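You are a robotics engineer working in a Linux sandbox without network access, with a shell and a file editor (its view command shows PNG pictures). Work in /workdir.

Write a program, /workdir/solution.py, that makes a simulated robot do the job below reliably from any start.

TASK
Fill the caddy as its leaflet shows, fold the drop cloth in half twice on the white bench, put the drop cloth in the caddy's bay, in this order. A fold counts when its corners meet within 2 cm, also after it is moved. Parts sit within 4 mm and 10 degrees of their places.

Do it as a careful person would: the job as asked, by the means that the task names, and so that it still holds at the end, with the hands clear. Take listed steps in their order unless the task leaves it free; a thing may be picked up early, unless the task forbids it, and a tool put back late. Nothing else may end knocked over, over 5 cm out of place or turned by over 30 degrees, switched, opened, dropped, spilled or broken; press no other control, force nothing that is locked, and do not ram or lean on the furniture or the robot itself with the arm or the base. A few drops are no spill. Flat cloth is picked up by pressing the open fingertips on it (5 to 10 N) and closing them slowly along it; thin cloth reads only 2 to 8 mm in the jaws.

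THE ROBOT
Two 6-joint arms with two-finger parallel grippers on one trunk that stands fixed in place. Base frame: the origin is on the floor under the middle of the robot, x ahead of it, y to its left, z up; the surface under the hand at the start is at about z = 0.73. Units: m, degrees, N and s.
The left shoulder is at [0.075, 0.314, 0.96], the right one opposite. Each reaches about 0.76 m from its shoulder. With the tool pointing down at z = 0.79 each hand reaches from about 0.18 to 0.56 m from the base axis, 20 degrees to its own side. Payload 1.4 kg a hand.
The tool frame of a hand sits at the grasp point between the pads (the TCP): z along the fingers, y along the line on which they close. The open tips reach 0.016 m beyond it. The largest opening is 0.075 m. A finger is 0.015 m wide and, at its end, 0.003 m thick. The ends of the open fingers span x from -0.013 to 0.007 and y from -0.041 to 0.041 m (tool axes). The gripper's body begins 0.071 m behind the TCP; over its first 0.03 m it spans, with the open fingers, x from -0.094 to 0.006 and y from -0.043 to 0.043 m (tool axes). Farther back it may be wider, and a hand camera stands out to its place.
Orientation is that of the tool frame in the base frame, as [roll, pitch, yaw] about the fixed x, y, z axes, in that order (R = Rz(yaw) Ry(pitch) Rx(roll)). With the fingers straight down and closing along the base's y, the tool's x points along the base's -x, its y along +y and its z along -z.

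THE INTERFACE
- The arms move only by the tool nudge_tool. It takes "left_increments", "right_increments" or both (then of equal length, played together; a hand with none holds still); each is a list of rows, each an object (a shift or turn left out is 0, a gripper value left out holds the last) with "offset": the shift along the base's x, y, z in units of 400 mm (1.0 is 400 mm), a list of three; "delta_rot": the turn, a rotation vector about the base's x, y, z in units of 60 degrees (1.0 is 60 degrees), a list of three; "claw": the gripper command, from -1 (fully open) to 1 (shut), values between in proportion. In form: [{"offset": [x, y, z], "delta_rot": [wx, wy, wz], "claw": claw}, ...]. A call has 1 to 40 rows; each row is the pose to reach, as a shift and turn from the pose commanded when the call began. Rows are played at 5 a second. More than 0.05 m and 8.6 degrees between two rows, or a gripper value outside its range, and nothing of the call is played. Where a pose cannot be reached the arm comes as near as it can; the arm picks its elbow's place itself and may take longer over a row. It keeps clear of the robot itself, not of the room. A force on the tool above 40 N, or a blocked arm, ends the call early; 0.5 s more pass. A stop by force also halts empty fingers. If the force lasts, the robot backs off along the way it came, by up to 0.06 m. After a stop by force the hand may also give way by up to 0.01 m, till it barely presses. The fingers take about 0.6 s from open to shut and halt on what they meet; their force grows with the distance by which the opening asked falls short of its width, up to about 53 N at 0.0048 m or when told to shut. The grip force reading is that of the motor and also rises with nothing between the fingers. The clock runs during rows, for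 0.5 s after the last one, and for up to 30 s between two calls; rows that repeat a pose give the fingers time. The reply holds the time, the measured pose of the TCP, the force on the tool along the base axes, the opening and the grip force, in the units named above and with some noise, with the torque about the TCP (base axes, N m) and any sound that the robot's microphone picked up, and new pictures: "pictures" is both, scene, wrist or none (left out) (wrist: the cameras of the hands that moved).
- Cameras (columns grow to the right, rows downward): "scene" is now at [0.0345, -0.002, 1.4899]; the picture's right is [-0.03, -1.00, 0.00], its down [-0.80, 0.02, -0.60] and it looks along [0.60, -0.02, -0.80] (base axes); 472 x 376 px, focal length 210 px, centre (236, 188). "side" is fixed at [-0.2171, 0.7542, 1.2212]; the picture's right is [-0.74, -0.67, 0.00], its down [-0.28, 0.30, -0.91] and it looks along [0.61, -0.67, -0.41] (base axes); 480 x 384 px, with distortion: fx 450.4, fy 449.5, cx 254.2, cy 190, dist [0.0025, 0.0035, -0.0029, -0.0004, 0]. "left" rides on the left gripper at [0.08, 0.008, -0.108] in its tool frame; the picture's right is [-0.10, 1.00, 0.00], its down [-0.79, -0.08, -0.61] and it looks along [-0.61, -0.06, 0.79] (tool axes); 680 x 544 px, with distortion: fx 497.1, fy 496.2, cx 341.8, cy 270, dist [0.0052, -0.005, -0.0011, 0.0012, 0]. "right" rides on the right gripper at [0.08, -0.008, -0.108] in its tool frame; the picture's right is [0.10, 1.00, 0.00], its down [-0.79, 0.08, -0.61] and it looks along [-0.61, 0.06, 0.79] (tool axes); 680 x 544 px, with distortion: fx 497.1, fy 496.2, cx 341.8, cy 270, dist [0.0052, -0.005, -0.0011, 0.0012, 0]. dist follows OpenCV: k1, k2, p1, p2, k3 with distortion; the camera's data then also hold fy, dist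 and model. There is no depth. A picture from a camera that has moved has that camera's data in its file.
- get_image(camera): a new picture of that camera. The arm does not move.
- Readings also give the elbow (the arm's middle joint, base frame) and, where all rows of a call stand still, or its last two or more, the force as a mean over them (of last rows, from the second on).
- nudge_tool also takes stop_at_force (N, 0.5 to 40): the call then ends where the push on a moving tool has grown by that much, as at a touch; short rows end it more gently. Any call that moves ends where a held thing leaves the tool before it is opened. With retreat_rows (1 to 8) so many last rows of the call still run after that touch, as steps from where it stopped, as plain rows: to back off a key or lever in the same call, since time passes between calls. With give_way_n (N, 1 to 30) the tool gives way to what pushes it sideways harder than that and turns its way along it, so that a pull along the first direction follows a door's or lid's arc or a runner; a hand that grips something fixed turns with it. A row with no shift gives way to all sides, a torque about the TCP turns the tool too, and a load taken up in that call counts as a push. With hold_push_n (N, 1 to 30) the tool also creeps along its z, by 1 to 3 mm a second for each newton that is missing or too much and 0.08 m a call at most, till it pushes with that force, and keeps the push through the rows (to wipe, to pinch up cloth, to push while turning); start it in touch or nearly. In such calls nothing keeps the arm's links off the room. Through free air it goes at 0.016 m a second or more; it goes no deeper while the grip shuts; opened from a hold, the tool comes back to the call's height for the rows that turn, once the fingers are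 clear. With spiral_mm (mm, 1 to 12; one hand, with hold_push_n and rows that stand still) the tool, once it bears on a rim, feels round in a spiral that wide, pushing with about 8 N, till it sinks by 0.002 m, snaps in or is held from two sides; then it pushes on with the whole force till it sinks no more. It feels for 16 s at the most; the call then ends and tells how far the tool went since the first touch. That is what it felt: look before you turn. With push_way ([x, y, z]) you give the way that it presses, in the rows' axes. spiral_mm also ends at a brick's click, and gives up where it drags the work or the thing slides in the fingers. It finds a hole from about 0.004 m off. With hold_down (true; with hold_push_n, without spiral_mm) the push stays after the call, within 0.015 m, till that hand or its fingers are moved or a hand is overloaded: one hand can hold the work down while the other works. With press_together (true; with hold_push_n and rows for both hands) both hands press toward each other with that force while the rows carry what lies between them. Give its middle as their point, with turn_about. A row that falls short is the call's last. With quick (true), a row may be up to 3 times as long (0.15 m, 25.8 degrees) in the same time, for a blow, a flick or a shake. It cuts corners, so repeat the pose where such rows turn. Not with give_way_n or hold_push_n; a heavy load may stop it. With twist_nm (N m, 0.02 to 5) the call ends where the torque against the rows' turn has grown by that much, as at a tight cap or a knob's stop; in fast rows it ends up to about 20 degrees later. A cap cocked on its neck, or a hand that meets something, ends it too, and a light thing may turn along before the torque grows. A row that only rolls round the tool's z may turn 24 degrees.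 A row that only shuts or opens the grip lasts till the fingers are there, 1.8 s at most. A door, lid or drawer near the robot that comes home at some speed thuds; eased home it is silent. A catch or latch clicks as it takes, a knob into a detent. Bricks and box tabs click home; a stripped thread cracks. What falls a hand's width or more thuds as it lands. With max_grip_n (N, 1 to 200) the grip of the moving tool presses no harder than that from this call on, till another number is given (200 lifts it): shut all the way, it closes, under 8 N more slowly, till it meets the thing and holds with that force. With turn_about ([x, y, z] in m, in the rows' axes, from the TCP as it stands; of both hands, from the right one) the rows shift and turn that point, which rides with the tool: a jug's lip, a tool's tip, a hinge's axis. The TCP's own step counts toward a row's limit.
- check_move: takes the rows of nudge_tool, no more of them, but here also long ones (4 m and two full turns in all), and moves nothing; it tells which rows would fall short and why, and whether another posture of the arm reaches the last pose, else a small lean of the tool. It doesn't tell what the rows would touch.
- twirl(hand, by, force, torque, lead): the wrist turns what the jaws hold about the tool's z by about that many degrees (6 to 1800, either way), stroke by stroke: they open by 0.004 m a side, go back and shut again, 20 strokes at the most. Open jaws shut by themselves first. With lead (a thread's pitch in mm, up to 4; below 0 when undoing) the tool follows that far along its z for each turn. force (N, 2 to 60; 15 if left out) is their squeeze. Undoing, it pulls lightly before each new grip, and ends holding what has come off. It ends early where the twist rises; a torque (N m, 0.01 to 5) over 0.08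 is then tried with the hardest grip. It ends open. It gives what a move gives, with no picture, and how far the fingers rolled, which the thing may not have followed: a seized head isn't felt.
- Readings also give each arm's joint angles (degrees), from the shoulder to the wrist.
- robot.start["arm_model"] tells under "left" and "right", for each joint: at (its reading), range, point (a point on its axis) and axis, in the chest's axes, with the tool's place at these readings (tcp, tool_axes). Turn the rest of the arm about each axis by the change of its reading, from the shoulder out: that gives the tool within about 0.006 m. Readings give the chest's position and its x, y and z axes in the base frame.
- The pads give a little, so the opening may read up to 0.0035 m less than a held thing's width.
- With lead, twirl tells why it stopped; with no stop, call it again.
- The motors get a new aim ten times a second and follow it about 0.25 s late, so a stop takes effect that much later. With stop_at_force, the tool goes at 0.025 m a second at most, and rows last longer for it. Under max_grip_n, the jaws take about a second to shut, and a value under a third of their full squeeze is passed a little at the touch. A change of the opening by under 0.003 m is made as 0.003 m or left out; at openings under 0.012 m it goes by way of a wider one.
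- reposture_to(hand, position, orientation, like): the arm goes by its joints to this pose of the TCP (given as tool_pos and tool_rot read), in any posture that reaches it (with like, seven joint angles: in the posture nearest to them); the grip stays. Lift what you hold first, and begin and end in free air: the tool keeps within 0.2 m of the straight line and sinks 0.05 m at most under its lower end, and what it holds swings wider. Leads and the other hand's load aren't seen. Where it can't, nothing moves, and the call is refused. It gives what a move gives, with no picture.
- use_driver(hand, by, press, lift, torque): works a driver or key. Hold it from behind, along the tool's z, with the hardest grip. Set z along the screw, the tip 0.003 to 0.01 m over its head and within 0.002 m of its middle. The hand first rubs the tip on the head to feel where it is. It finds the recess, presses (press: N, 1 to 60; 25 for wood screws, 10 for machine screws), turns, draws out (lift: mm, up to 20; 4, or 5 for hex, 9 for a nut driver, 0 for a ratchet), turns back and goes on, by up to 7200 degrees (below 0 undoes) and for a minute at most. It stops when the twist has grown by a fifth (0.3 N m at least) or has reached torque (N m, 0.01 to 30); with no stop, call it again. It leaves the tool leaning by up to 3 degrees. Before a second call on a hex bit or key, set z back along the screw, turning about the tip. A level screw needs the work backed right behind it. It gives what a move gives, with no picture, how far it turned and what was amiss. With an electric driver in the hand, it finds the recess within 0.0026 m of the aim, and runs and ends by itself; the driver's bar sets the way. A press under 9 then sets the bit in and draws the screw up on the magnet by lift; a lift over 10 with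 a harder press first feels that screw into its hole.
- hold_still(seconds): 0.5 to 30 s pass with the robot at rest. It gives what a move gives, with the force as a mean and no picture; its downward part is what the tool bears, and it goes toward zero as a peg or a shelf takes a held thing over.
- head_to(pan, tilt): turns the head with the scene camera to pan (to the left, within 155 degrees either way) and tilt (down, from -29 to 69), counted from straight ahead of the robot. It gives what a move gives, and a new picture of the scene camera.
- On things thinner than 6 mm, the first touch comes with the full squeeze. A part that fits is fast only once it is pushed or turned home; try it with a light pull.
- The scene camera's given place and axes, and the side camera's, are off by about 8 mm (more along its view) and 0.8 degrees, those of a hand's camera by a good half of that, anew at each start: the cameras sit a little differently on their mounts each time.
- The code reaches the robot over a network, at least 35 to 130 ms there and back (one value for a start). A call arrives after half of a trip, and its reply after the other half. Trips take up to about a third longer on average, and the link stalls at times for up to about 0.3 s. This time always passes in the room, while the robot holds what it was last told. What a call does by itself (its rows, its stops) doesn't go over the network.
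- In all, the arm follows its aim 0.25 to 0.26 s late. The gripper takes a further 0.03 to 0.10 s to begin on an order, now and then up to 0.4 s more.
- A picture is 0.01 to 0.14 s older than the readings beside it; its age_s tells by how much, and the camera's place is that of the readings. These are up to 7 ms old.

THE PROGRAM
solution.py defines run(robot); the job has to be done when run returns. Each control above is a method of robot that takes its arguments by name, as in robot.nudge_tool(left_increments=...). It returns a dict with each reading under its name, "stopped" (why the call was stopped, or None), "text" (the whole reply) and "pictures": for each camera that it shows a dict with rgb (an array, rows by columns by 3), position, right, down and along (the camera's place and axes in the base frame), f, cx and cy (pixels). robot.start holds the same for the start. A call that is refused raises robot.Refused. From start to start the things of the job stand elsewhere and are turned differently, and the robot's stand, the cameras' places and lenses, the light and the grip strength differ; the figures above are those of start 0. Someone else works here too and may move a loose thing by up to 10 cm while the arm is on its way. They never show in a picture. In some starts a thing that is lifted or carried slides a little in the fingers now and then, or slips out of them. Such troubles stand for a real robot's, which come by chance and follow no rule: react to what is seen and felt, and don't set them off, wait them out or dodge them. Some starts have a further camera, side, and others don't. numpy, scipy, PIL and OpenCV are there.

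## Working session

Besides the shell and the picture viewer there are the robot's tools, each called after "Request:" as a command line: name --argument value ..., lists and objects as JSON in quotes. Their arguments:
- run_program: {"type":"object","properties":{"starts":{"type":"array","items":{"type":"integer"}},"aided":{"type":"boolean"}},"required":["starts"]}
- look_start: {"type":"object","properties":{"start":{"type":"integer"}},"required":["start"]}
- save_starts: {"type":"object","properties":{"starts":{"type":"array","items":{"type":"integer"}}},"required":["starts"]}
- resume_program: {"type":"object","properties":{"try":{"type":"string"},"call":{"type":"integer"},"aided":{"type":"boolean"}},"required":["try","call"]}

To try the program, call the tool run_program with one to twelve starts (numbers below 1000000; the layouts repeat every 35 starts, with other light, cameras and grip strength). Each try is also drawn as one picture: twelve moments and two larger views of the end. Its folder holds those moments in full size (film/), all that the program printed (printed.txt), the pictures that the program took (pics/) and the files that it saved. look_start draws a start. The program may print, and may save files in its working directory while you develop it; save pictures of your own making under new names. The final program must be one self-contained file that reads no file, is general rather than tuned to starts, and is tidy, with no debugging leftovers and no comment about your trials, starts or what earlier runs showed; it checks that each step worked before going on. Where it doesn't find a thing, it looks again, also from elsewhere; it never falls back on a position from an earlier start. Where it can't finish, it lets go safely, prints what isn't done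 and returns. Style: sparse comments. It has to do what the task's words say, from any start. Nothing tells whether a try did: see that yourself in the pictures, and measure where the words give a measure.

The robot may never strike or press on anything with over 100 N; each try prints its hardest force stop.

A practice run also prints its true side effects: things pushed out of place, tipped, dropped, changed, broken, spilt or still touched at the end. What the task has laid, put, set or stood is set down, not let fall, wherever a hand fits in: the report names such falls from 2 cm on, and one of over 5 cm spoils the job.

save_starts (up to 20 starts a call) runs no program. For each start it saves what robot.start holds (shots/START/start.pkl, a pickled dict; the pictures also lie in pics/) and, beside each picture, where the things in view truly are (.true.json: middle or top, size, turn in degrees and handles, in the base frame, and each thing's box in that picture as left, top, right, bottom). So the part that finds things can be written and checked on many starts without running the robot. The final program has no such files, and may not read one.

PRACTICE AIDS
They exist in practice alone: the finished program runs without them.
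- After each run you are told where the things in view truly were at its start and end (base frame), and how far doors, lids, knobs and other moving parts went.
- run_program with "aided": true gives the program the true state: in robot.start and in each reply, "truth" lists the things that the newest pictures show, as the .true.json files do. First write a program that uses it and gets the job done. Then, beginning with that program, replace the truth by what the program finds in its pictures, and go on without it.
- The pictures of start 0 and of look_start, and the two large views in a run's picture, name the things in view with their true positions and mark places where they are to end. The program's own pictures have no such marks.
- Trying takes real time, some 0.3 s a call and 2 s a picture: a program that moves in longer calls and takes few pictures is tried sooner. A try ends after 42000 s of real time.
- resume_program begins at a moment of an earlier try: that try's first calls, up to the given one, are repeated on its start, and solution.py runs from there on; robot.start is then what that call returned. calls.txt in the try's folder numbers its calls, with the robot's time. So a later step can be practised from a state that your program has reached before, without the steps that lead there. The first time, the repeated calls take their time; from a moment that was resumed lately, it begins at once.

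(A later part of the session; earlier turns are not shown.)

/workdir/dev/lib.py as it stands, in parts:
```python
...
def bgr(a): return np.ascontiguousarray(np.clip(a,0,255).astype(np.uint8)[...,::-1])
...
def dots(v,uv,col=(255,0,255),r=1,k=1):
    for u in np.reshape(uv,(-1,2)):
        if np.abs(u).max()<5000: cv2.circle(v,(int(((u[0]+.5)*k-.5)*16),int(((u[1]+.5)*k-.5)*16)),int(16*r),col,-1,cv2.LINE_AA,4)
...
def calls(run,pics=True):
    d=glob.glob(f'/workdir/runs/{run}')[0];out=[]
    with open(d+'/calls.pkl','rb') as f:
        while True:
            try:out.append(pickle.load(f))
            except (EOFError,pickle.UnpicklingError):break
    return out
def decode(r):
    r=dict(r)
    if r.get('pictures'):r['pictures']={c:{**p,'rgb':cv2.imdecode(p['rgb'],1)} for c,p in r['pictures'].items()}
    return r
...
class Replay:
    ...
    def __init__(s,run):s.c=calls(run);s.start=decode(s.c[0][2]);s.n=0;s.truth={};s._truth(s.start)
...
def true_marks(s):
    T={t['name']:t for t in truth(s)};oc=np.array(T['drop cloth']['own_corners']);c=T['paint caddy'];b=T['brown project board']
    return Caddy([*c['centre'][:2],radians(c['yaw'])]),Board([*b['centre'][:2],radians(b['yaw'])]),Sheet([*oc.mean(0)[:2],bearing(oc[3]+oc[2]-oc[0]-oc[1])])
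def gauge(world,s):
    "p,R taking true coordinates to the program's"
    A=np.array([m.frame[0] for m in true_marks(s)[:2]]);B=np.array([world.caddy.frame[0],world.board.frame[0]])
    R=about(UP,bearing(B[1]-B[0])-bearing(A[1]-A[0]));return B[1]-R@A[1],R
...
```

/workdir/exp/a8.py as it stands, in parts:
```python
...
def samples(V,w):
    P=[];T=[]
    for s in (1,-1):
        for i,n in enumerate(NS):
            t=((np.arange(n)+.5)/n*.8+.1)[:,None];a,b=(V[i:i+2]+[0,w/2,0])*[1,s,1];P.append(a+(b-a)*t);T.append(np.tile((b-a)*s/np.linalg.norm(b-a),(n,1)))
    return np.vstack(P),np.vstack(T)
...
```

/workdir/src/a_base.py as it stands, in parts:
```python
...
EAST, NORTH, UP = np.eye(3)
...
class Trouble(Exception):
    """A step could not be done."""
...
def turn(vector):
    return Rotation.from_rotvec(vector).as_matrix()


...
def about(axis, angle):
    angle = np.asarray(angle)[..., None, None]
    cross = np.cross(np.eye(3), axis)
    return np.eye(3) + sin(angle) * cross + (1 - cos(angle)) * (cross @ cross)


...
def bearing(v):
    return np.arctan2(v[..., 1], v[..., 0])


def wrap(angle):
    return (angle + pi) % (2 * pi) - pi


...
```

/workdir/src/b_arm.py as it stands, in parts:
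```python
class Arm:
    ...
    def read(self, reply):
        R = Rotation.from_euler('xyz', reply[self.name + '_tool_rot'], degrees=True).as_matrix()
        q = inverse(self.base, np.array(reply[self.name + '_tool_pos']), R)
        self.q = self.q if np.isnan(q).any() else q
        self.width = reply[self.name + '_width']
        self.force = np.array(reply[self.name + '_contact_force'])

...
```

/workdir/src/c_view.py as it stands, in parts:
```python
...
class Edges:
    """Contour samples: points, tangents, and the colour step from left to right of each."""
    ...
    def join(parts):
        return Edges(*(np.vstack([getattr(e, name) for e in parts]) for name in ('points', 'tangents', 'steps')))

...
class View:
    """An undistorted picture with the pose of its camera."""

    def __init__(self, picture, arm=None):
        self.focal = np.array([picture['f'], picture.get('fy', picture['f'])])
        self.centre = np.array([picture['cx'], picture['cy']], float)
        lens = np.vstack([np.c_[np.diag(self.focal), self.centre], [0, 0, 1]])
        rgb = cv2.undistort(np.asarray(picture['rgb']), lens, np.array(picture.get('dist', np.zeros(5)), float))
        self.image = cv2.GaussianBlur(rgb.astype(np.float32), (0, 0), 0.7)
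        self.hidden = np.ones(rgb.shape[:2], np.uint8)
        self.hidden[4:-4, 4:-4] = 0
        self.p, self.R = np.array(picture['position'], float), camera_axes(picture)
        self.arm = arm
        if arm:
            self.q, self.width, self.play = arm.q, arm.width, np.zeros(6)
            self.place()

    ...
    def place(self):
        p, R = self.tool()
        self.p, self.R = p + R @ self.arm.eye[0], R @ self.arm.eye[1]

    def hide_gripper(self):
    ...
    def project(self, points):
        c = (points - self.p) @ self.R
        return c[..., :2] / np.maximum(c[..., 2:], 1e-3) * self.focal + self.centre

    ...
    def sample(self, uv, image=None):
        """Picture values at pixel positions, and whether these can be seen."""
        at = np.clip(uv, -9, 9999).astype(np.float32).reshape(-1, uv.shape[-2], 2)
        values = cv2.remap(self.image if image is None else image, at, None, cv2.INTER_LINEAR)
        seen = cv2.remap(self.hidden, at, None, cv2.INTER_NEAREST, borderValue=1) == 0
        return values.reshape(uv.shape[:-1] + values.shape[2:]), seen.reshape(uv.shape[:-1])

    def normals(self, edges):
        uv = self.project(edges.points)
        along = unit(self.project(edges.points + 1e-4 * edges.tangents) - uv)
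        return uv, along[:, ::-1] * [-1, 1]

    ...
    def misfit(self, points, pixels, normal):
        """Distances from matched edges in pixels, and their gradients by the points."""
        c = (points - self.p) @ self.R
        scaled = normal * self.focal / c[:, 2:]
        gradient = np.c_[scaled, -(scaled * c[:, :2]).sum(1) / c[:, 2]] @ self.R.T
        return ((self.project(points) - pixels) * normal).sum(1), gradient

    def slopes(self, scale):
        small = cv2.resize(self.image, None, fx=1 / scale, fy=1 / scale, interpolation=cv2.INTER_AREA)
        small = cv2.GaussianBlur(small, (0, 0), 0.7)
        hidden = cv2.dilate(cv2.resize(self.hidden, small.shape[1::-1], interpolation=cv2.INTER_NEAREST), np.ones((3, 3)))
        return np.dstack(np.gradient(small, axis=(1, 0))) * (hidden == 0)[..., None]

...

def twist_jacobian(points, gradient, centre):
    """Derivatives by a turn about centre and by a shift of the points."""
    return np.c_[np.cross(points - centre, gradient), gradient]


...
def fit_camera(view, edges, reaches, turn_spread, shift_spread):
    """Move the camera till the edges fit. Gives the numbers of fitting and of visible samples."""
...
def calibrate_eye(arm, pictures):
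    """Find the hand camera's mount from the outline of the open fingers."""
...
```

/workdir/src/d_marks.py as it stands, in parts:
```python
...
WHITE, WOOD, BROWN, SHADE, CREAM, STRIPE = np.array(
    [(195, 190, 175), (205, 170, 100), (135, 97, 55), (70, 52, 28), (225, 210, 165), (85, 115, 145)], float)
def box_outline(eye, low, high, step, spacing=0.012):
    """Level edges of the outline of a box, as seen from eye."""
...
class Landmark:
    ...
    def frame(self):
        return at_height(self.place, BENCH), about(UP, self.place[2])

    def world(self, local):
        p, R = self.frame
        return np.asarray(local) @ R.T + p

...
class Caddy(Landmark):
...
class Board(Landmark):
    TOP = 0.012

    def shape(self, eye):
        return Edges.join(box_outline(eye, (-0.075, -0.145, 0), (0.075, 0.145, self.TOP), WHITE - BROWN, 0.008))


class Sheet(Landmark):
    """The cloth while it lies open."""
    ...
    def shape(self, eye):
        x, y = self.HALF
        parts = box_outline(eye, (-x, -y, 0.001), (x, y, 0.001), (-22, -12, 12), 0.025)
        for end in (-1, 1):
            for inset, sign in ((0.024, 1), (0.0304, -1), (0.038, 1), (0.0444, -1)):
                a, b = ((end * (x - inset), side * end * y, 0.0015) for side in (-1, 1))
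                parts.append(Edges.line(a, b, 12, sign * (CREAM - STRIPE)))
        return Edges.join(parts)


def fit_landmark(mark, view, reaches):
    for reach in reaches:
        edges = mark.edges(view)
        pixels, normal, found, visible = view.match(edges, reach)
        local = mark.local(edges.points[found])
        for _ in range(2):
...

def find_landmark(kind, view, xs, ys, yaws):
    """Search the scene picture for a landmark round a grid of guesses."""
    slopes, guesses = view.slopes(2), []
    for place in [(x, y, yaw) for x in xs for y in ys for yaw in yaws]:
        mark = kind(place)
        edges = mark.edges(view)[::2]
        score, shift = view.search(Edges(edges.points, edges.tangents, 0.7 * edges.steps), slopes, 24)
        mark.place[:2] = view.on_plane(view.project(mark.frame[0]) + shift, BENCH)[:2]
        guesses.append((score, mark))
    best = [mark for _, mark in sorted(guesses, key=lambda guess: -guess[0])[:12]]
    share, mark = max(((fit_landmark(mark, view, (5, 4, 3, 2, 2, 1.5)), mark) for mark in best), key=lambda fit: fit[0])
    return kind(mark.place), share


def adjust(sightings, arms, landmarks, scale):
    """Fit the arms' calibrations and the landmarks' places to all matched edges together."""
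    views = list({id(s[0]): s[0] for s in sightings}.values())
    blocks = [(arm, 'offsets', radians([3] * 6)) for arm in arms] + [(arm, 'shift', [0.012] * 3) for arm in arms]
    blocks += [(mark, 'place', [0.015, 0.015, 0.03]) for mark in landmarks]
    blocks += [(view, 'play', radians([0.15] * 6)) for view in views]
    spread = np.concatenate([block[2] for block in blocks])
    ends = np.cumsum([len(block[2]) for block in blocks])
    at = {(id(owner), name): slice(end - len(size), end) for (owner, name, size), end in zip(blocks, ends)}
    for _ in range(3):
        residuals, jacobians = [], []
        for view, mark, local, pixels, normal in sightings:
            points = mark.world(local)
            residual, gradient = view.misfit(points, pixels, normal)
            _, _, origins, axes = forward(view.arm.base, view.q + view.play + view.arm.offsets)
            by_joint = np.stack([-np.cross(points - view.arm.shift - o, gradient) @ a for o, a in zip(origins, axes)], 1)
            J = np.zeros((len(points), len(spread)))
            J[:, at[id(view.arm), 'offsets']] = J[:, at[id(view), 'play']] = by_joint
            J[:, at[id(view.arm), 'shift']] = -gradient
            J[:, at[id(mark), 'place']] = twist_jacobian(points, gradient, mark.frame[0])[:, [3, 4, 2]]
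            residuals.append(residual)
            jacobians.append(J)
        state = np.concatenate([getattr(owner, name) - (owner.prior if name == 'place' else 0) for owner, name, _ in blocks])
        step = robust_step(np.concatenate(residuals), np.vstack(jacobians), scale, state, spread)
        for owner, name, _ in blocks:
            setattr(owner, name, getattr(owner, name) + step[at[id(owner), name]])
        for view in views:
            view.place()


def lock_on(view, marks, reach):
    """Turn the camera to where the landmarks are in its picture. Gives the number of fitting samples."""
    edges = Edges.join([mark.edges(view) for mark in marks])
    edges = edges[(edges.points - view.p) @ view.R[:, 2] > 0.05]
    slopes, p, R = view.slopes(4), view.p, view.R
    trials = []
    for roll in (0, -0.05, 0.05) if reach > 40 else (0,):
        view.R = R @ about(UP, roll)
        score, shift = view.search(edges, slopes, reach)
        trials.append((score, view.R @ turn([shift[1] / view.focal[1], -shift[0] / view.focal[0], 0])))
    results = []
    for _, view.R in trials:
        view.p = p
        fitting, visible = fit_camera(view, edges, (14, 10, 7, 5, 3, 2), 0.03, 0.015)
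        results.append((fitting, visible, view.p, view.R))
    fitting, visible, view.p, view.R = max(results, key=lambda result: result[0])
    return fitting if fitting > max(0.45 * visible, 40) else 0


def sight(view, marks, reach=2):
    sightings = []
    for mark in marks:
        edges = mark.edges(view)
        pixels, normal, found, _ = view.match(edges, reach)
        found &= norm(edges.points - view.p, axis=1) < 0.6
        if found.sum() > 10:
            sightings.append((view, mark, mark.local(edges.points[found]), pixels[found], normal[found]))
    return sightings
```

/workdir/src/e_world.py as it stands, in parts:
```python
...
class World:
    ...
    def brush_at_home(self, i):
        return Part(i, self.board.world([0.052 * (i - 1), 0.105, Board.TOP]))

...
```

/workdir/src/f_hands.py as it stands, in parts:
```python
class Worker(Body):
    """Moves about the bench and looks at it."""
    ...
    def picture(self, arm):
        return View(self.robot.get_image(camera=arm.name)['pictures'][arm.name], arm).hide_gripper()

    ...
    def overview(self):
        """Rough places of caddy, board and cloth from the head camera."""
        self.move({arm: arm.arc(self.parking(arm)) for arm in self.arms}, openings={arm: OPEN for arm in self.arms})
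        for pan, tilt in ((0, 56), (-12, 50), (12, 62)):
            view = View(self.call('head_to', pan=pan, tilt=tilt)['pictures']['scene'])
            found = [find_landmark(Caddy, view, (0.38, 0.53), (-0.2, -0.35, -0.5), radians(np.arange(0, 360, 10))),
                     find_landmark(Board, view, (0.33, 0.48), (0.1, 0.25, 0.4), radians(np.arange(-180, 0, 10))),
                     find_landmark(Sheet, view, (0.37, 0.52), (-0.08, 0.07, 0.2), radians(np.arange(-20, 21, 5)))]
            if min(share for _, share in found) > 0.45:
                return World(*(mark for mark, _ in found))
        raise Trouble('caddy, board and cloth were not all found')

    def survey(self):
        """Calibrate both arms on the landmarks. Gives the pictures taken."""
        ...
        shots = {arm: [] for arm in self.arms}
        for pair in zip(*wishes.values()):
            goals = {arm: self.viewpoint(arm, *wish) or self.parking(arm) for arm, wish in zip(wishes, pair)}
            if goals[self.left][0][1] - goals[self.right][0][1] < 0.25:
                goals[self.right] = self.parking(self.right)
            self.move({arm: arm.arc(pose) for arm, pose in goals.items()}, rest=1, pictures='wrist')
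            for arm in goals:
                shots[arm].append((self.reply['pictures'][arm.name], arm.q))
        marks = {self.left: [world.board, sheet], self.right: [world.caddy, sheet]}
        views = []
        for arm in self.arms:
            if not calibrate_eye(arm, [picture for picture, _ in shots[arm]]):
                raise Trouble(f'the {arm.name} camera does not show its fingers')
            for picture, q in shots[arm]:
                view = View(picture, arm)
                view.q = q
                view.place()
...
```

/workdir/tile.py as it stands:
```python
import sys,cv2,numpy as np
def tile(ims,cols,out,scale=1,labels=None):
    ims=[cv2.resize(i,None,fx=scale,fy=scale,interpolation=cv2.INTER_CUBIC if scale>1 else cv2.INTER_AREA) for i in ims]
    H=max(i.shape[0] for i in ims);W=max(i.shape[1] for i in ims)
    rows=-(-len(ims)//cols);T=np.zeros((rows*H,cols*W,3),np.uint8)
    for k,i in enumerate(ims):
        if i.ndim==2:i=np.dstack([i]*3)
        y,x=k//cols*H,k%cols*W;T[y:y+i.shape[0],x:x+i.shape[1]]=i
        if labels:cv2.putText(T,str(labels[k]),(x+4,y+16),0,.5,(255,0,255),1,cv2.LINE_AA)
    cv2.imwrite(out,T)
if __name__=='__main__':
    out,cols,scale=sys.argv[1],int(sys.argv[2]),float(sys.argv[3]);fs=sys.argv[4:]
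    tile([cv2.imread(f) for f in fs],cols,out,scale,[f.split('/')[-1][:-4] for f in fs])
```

View /workdir/v/a.png

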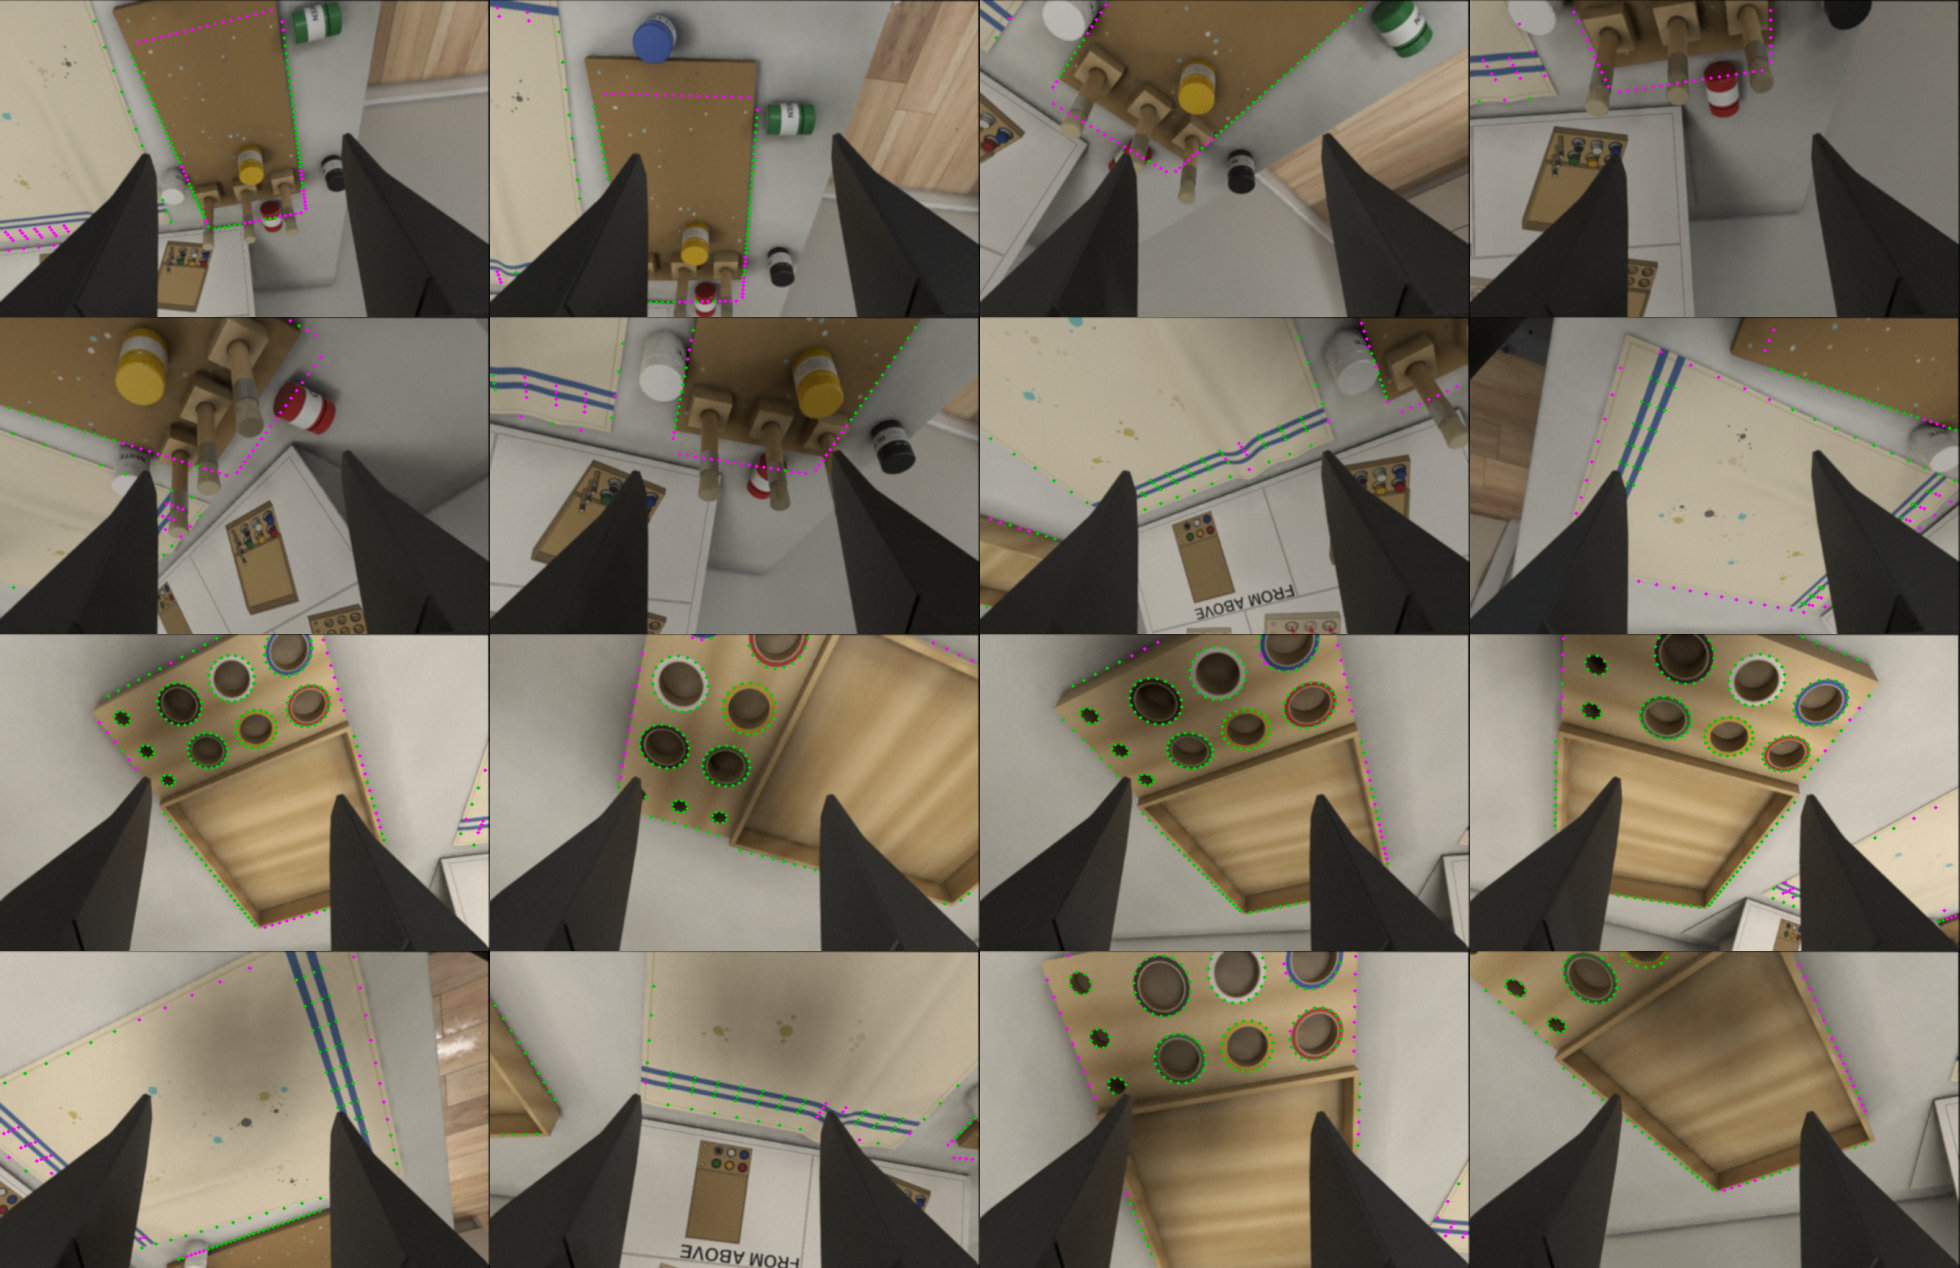

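```bash
cd /workdir && python - <<'E'
s=open('src/c_view.py').read()
a=s.index('    def slopes(self');b=s.index('def twist_jacobian')
s=s[:a]+'''    def contrast(self, uv, normal, steps, gap):
        """How well each colour step shows between two points gap pixels to either side; 0 where hidden."""
        if gap not in self.blurs:
            self.blurs[gap] = cv2.GaussianBlur(self.image, (0, 0), gap / 2)
        (a, left), (b, right) = (self.sample(uv + side * gap * normal, self.blurs[gap]) for side in (-1, 1))
        weights = (steps / (0.5 * (steps ** 2).sum(-1, keepdims=True))).astype(np.float32)
        return np.clip(np.einsum('...c,...c', b - a, weights), -0.5, 1) * (left & right)

    def support(self, edges, shifts, gap):
        """How many samples of the contour show when it is shifted in space."""
        return self.contrast(self.project(edges.points + shifts[:, None]), self.normals(edges)[1], edges.steps, gap).sum(1)


def grid(reach, step):
    """Level offsets on a square grid."""
    x = np.arange(-int(reach / step), int(reach / step) + 1) * step
    return np.stack([*np.meshgrid(x, x), np.zeros((len(x), len(x)))], -1).reshape(-1, 3)


'''+s[b:]
s=s.replace("        self.arm = arm\n","        self.arm, self.blurs = arm, {}\n")
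open('src/c_view.py','w').write(s)
s=open('src/d_marks.py').read()
s=s.replace('''        return Edges.join(box_outline(eye, (-0.075, -0.145, 0), (0.075, 0.145, self.TOP), WHITE - BROWN, 0.008))
''','''        parts = box_outline(eye, (-0.075, -0.145, 0), (0.075, 0.145, self.TOP), WHITE - BROWN, 0.01)
        for x in self.BLOCKS:
            parts += box_outline(eye, (x - 0.014, 0.091, 0.03), (x + 0.014, 0.119, 0.03), (-30, -28, -20), 0.009)
        return Edges.join(parts)
''').replace("    TOP = 0.012\n","    TOP, BLOCKS = 0.012, (-0.052, 0, 0.052)\n")
s=s.replace("(-22, -12, 12), 0.025)","(-20, 0, 20), 0.012)")
a=s.index('def find_landmark');b=s.index('def adjust')
s=s[:a]+'''def sweep(mark, views, reach, step, yaws, gap):
    """The best place for each yaw on a grid round the landmark, best first."""
    shifts, places = grid(reach, step), []
    for yaw in yaws:
        trial = type(mark)(mark.place + [0, 0, yaw])
        score = sum(view.support(trial.edges(view), shifts, gap) for view in views)
        places.append((score.max(), trial.place + shifts[score.argmax()]))
    return [place for _, place in sorted(places, key=lambda found: -found[0])]


def find_landmark(guess, view, yaws):
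    """Search the head camera's picture. Gives the landmark and the share of its outline that fits."""
    marks = [type(guess)(place) for place in sweep(guess, [view], 0.22, 0.01, yaws, 2.5)[:8]]
    for mark in marks:
        mark.place = sweep(mark, [view], 0.02, 0.003, radians(np.arange(-4, 5, 2)), 1)[0]
    share, mark = max(((fit_landmark(mark, view, (2, 1.5, 1.5)), mark) for mark in marks), key=lambda fit: fit[0])
    return type(guess)(mark.place), share


'''+s[b:]
a=s.index('def lock_on');b=s.index('def sight')
s=s[:a]+'''def lock_on(view, mark, reach):
    """Turn the camera to where the landmark is in its picture. Gives the number of fitting samples."""
    view.place()
    edges, p, R = mark.edges(view), view.p, view.R
    shifts, results = grid(reach, 5)[:, :2], []
    for roll in (0, -0.05, 0.05) if reach > 40 else (0,):
        view.p, view.R = p, R @ about(UP, roll)
        uv, normal = view.normals(edges)
        shift = shifts[view.contrast(uv + shifts[:, None], normal, edges.steps, 6).sum(1).argmax()] / view.focal
        view.R = view.R @ turn([shift[1], -shift[0], 0])
        results.append((*fit_camera(view, edges, (12, 8, 5, 3, 2), 0.015, 0.006), view.p, view.R))
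    fitting, visible, view.p, view.R = max(results, key=lambda result: result[0])
    return fitting if fitting > max(0.45 * visible, 30) else 0


def calibrate_arm(arm, views, mark):
    """Lock on from several seed pictures; keep the calibration that explains the most. Gives that number."""
    def restore(offsets, shift, place, plays):
        arm.offsets, arm.shift, mark.place = offsets, shift, place
        for view, view.play in zip(views, plays):
            view.place()

    def state():
        return arm.offsets, arm.shift, mark.place, [view.play for view in views]

    blank, results = state(), [(0, state())]
    strength = {view: lock_on(view, mark, 90) for view in views}
    order = sorted(views, key=lambda view: -strength[view])
    for seed in order[:4]:
        restore(*blank)
        sightings = []
        for view in [seed] + [view for view in order if view is not seed]:
            if lock_on(view, mark, 35 if sightings else 90):
                sightings += sight(view, [mark])
                adjust(sightings, [arm], [mark], 1.0)
                restore(*state())
        for reach in (5, 3) if sightings else ():
            adjust([s for view in views for s in sight(view, [mark], reach)] or sightings, [arm], [mark], reach / 4)
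        results.append((sum(len(s[2]) for view in views for s in sight(view, [mark], 1.5)), state()))
    count, best = max(results, key=lambda result: result[0])
    restore(*best)
    return count


'''+s[b:]
open('src/d_marks.py','w').write(s)
s=open('src/f_hands.py').read()
a=s.index("            found = [find_landmark(Caddy");b=s.index("            if min(share")
s=s[:a]+'''            found = [find_landmark(Caddy([0.47, -0.35, 0]), view, radians(np.arange(0, 360, 6))),
                     find_landmark(Board([0.42, 0.28, 0]), view, radians(np.arange(-180, 0, 6))),
                     find_landmark(Sheet([0.45, 0.05, 0]), view, radians(np.arange(-24, 25, 4)))]
'''+s[b:]
a=s.index("        marks = {self.left: [world.board");
s=s[:a]+'''        views, sheets = {}, {}
        for arm, mark in zip(self.arms, (world.board, world.caddy)):
            if not calibrate_eye(arm, [picture for picture, _ in shots[arm]]):
                raise Trouble(f'the {arm.name} camera does not show its fingers')
            views[arm] = [View(picture, arm, q).hide_gripper() for picture, q in shots[arm]]
            if calibrate_arm(arm, views[arm], mark) < 150:
                raise Trouble(f'the {arm.name} camera does not show its landmark')
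            sheets[arm] = Sheet(sweep(sheet, views[arm], 0.04, 0.004, radians(np.arange(-4, 4.1, 1)), 4)[0])
        self.sightings = [s for arm, mark in zip(self.arms, (world.board, world.caddy))
                          for view in views[arm] for s in sight(view, [mark])]
        for arm in self.arms:
            self.sightings += [(view, sheet, *rest) for view in views[arm] for _, _, *rest in sight(view, [sheets[arm]], 5)]
        views, landmarks = sum(views.values(), []), [world.caddy, world.board, sheet]
        for scale in (20, 6, 2):
            adjust(self.sightings, self.arms, landmarks, scale)
        for reach in (5, 3, 2):
            self.sightings = [s for view in views for s in sight(view, landmarks, reach)]
            adjust(self.sightings, self.arms, landmarks, reach / 4)
        world.parts = {i: world.brush_at_home(i) for i in range(3)}
        return views
'''
open('src/f_hands.py','w').write(s)
s=open('src/c_view.py').read()
s=s.replace("def __init__(self, picture, arm=None):","def __init__(self, picture, arm=None, q=None):").replace("self.q, self.width, self.play = arm.q, arm.width, np.zeros(6)","self.q, self.width, self.play = arm.q if q is None else q, arm.width, np.zeros(6)")
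open('src/c_view.py','w').write(s)
E
cat > dev/t_sv.py <<'E'
exec(open('/workdir/dev/lib.py').read())
fl=find_landmark
def find_landmark(*a):
    r=fl(*a);sh.append(round(r[1],2).item());return r
for s in map(int,sys.argv[1:]):
    sh=[];t=time.time();rp=Replay(f'005_start{s}');w=Worker(rp);w.world=w.overview()
    while rp.c[rp.n+1][0]=='head_to':rp.n+=1
    t1=time.time();V=w.survey();p,R=gauge(w.world,s);o=[]
    for m,tm in zip((w.world.caddy,w.world.board,w.world.sheet),true_marks(s)):
        o.append(np.r_[(m.frame[0]-R@tm.frame[0]-p)[:2]*1e3,np.degrees(wrap(m.place[2]-tm.place[2]-bearing(R[:,0])))].round(1).tolist())
    res={}
    for v,m,x,px,n in w.sightings:res.setdefault(v.arm.name[0]+type(m).__name__[0],[]).append(np.median(abs(v.misfit(m.world(x),px,n)[0])))
    print(s,sh,o,' '.join('%s %d:%.2f'%(k,len(r),np.mean(r)) for k,r in sorted(res.items())),'play %.2f'%np.degrees(np.std([v.play for v in V])),'%.0f+%.0fs'%(t1-t,time.time()-t1))
    for v in V:v.blurs={}
    pickle.dump((w.arms,w.world,V),open(f'/tmp/sv{s}.pkl','wb'))
E
export OMP_NUM_THREADS=1 OPENBLAS_NUM_THREADS=1; python dev/t_sv.py 0 1 2 3 4 5 > /tmp/o1 2>&1 & python dev/t_sv.py 6 7 9 12 13 16 >/tmp/o2 2>&1; wait; cat /tmp/o1 /tmp/o2
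```

```text
0 [0.89, 0.86, 0.78] [[0.0, -0.2, -1.4], [0.0, 0.0, -0.8], [0.3, -1.4, -0.9]] lB 8:0.46 lS 8:0.34 rB 1:0.70 rC 7:0.37 rS 7:0.29 play 0.09 7+12s
1 [0.83, 0.88, 0.73] [[0.1, -3.5, -0.0], [0.0, 0.0, 0.1], [3.1, -1.6, -0.2]] lB 7:0.47 lS 7:0.40 rB 1:0.31 rC 6:0.42 rS 2:0.43 play 0.12 6+11s
2 [0.89, 0.84, 0.8] [[0.2, -1.7, 0.7], [0.0, 0.0, 0.5], [-0.5, -1.6, 0.1]] lB 8:0.34 lS 7:0.50 rB 1:0.88 rC 7:0.37 rS 4:0.64 play 0.10 5+8s
3 [0.6, 0.91, 0.79] [[0.1, -1.1, -0.5], [0.0, 0.0, -0.7], [0.3, -1.5, -0.6]] lB 7:0.44 lC 2:0.21 lS 8:0.35 rB 1:0.26 rC 7:0.40 rS 7:0.24 play 0.11 6+11s
Traceback (most recent call last):
  File "/workdir/dev/t_sv.py", line 6, in <module>
    sh=[];t=time.time();rp=Replay(f'005_start{s}');w=Worker(rp);w.world=w.overview()
                                                                        ~~~~~~~~~~^^
  File "/workdir/src/f_hands.py", line 69, in overview
    view = View(self.call('head_to', pan=pan, tilt=tilt)['pictures']['scene'])
                ~~~~~~~~~^^^^^^^^^^^^^^^^^^^^^^^^^^^^^^^
  File "/workdir/src/b_arm.py", line 116, in call
    self.reply = getattr(self.robot, control)(**arguments)
                 ~~~~~~~~~~~~~~~~~~~~~~~~~~~~^^^^^^^^^^^^^
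  File "<string>", line 39, in call
EndOfLog: 3 wanted head_to
6 [0.8, 0.71, 0.54] [[-0.0, 0.3, -1.2], [0.0, 0.0, -0.4], [-0.3, -0.8, -0.8]] lB 7:0.42 lC 1:1.25 lS 8:0.55 rC 7:0.35 rS 6:0.26 play 0.09 7+12s
7 [0.85, 0.8, 0.74] [[-0.1, 1.3, 0.8], [0.0, 0.0, 1.1], [-2.0, 0.5, 0.9]] lB 8:0.43 lS 7:0.40 rB 1:0.55 rC 6:0.44 rS 7:0.54 play 0.11 6+10s
Traceback (most recent call last):
  File "/workdir/dev/t_sv.py", line 6, in <module>
    sh=[];t=time.time();rp=Replay(f'005_start{s}');w=Worker(rp);w.world=w.overview()
                                                                        ~~~~~~~~~~^^
  File "/workdir/src/f_hands.py", line 69, in overview
    view = View(self.call('head_to', pan=pan, tilt=tilt)['pictures']['scene'])
                ~~~~~~~~~^^^^^^^^^^^^^^^^^^^^^^^^^^^^^^^
  File "/workdir/src/b_arm.py", line 116, in call
    self.reply = getattr(self.robot, control)(**arguments)
                 ~~~~~~~~~~~~~~~~~~~~~~~~~~~~^^^^^^^^^^^^^
  File "<string>", line 39, in call
EndOfLog: 3 wanted head_to
```

```bash
cd /workdir && cat > /tmp/t.py <<'E'
exec(open('/workdir/dev/lib.py').read())
ims=[]
for s in (4,9,16,6):
    v=View(decode(calls(f'005_start{s}')[2][2])['pictures']['scene']);im=cv2.resize(bgr(v.image)[110:310,60:440],None,fx=2.5,fy=2.5,interpolation=cv2.INTER_CUBIC)
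    for m,sh in [find_landmark(Caddy([0.47, -0.35, 0]), v, radians(np.arange(0, 360, 6))),find_landmark(Board([0.42, 0.28, 0]), v, radians(np.arange(-180, 0, 6))),find_landmark(Sheet([0.45, 0.05, 0]), v, radians(np.arange(-24, 25, 4)))]:
        print(s,m.place,sh);dots(im,v.project(m.edges(v).points)-[60,110],k=2.5)
    ims.append(im)
tile(ims,2,'v/a.png',1)
E
python /tmp/t.py
```

```text
4 [ 0.4113 -0.3522  3.5935] 0.85
4 [ 0.3646  0.3154 -1.7101] 0.7704918032786885
4 [ 0.3765  0.0373 -0.0135] 0.3619047619047619
9 [ 0.4757 -0.29    4.774 ] 0.7583333333333333
9 [ 0.4298  0.2462 -1.5732] 0.9016393442622951
9 [ 0.3793  0.1773 -0.0024] 0.32857142857142857
16 [ 0.5024 -0.3896  1.3762] 0.7583333333333333
16 [ 0.3769  0.2405 -1.643 ] 0.8770491803278688
16 [ 0.4059 -0.0161  0.0014] 0.44285714285714284
6 [ 0.5267 -0.4665  3.155 ] 0.7958333333333333
6 [ 0.4547  0.2547 -1.5618] 0.7131147540983607
6 [ 0.5046 -0.0181 -0.0053] 0.5428571428571428
```

View /workdir/v/a.png

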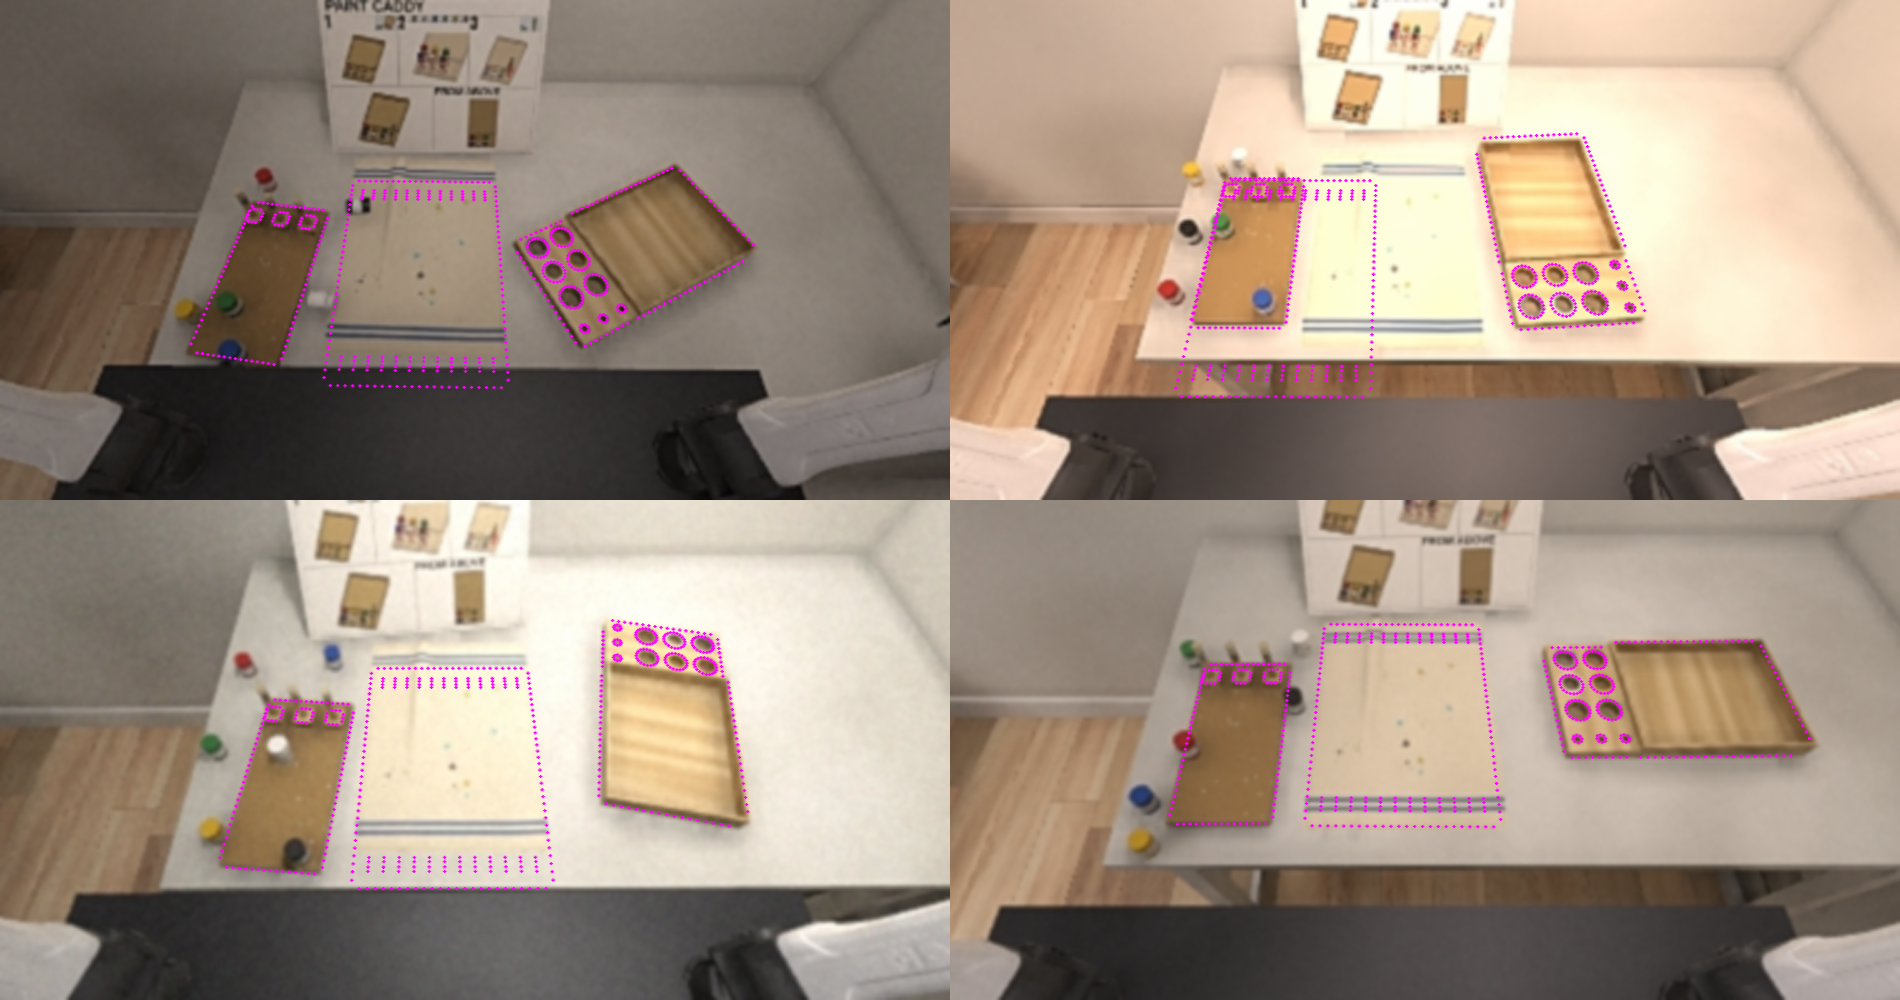

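```bash
cd /workdir && python - <<'E'
s=open('src/d_marks.py').read()
a=s.index("        x, y = self.HALF");b=s.index("def sweep")
s=s[:a]+'''        x, y = self.HALF
        far = eye[2] > 0.6
        parts = box_outline(eye, (-x, -y, 0.001), (x, y, 0.001), (-20, 0, 20), 0.03 if far else 0.015)
        stripes = [(0.024, 0.0444)] if far else [(0.024, 0.0304), (0.038, 0.0444)]
        step = (60, 35, -10) if far else CREAM - STRIPE
        for outer, inner in stripes:
            for low, high in ((x - inner, x - outer), (outer - x, inner - x)):
                sides = box_outline(eye, (low, -y, 0.0015), (high, y, 0.0015), step, 0.01 if far else 0.024)
                ends = [Edges([(low + high) / 2, end * y, 0.0015], -end * EAST, step) for end in (-1, 1)]
                parts += sides + ends * 3
        return Edges.join(parts)


'''+s[b:]
s=s.replace('''        places.append((score.max(), trial.place + shifts[score.argmax()]))
    return [place for _, place in sorted(places, key=lambda found: -found[0])]''','''        places.append((score.max(), type(mark)(trial.place + shifts[score.argmax()])))
    return sorted(places, key=lambda found: -found[0])''').replace('"""The best place for each yaw on a grid round the landmark, best first."""','"""For each yaw the best score and place on a grid round the landmark, best first."""')
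a=s.index("    marks = [type(guess)(place)");b=s.index("def adjust")
s=s[:a]+'''    rough = sweep(guess, [view], 0.21, 0.01, yaws, 2.5)[:6]
    score, mark = max((sweep(mark, [view], 0.015, 0.003, radians(np.arange(-4, 5)), 1.5)[0] for _, mark in rough),
                      key=lambda found: found[0])
    return mark, score / len(mark.edges(view).points)


'''+s[b:]
open('src/d_marks.py','w').write(s)
s=open('src/f_hands.py').read()
s=s.replace("sheets[arm] = Sheet(sweep(sheet, views[arm], 0.04, 0.004, radians(np.arange(-4, 4.1, 1)), 4)[0])","sheets[arm] = sweep(sheet, views[arm], 0.04, 0.004, radians(np.arange(-4, 5)), 4)[0][1]").replace("> 0.45:","> 0.35:")
open('src/f_hands.py','w').write(s)
E
export OMP_NUM_THREADS=1 OPENBLAS_NUM_THREADS=1; python dev/t_sv.py 0 1 2 3 4 5 > /tmp/o1 2>&1 & python dev/t_sv.py 6 7 9 12 13 16 >/tmp/o2 2>&1; wait; cat /tmp/o1 /tmp/o2
```

```text
0 [0.800000011920929, 0.7400000095367432, 0.8899999856948853] [[-0.0, 0.1, -1.4], [0.0, 0.0, -0.5], [0.3, -1.2, -1.1]] lB 8:0.47 lS 7:0.71 rB 1:0.85 rC 7:0.36 rS 7:0.38 play 0.09 6+13s
1 [0.7900000214576721, 0.7400000095367432, 0.9100000262260437] [[0.1, -3.8, -0.1], [0.0, 0.0, -0.1], [3.2, -1.6, -0.3]] lB 7:0.40 lS 7:0.34 rB 1:0.25 rC 6:0.42 rS 2:0.31 play 0.12 5+12s
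2 [0.75, 0.6700000166893005, 0.8199999928474426] [[0.2, -1.6, 0.5], [0.0, 0.0, 0.2], [-1.0, -1.7, 0.1]] lB 8:0.34 lS 7:0.38 rC 7:0.38 rS 5:0.52 play 0.09 5+12s
3 [0.800000011920929, 0.800000011920929, 0.8500000238418579] [[0.1, -1.0, -0.4], [0.0, 0.0, -0.7], [0.3, -1.2, -0.7]] lB 7:0.39 lC 2:0.22 lS 8:0.39 rB 1:0.24 rC 7:0.38 rS 7:0.26 play 0.10 6+12s
4 [0.6800000071525574, 0.5799999833106995, 0.8100000023841858] [[-0.0, 0.5, -0.8], [0.0, 0.0, -0.2], [6.5, -1.0, -0.2]] lB 7:0.41 lC 1:0.49 lS 5:0.59 rB 1:0.69 rC 6:0.44 rS 7:0.46 play 0.11 6+12s
5 [0.7699999809265137, 0.6899999976158142, 0.8199999928474426] [[0.1, -1.2, -0.3], [0.0, 0.0, -0.4], [-2.9, -1.4, -0.2]] lB 8:0.39 lS 8:0.46 rB 1:0.24 rC 6:0.37 rS 6:0.33 play 0.08 6+12s
6 [0.8299999833106995, 0.6600000262260437, 0.8500000238418579] [[-0.0, 0.3, -1.4], [0.0, 0.0, -0.2], [0.8, -0.5, -1.0]] lB 7:0.37 lC 1:1.10 lS 7:0.65 rC 7:0.34 rS 6:0.26 play 0.09 5+11s
7 [0.8199999928474426, 0.7400000095367432, 0.7300000190734863] [[-0.1, 1.1, 0.9], [0.0, 0.0, 0.9], [-2.1, 0.1, 0.8]] lB 8:0.35 lS 7:0.30 rB 1:0.47 rC 6:0.44 rS 6:0.51 play 0.11 6+12s
9 [0.8500000238418579, 0.8100000023841858, 0.6200000047683716] [[0.0, -0.6, -0.7], [0.0, 0.0, 0.4], [4.8, -0.9, 0.3]] lB 7:0.40 lC 2:0.56 lS 8:0.43 rB 1:0.27 rC 7:0.45 rS 7:0.59 play 0.11 6+12s
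12 [0.7300000190734863, 0.7400000095367432, 0.8600000143051147] [[0.2, -1.3, 1.2], [0.0, 0.0, 0.9], [-2.4, 0.2, 0.3]] lB 7:0.32 lS 7:0.50 rB 1:0.75 rC 6:0.48 rS 5:0.67 play 0.11 6+13s
13 [0.7400000095367432, 0.7300000190734863, 0.6200000047683716] [[-0.3, 1.9, -0.4], [0.0, 0.0, 0.6], [5.4, 0.8, -0.1]] lB 8:0.38 lS 7:0.55 rB 1:0.65 rC 6:0.36 rS 8:0.57 play 0.10 6+11s
16 [0.7799999713897705, 0.800000011920929, 0.8799999952316284] [[2.2, -10.7, -0.4], [0.0, 0.0, -0.4], [-0.6, -1.0, -1.3]] lB 7:0.22 lS 7:0.67 rB 1:1.23 rC 6:0.30 rS 2:0.37 play 0.09 5+12s
```

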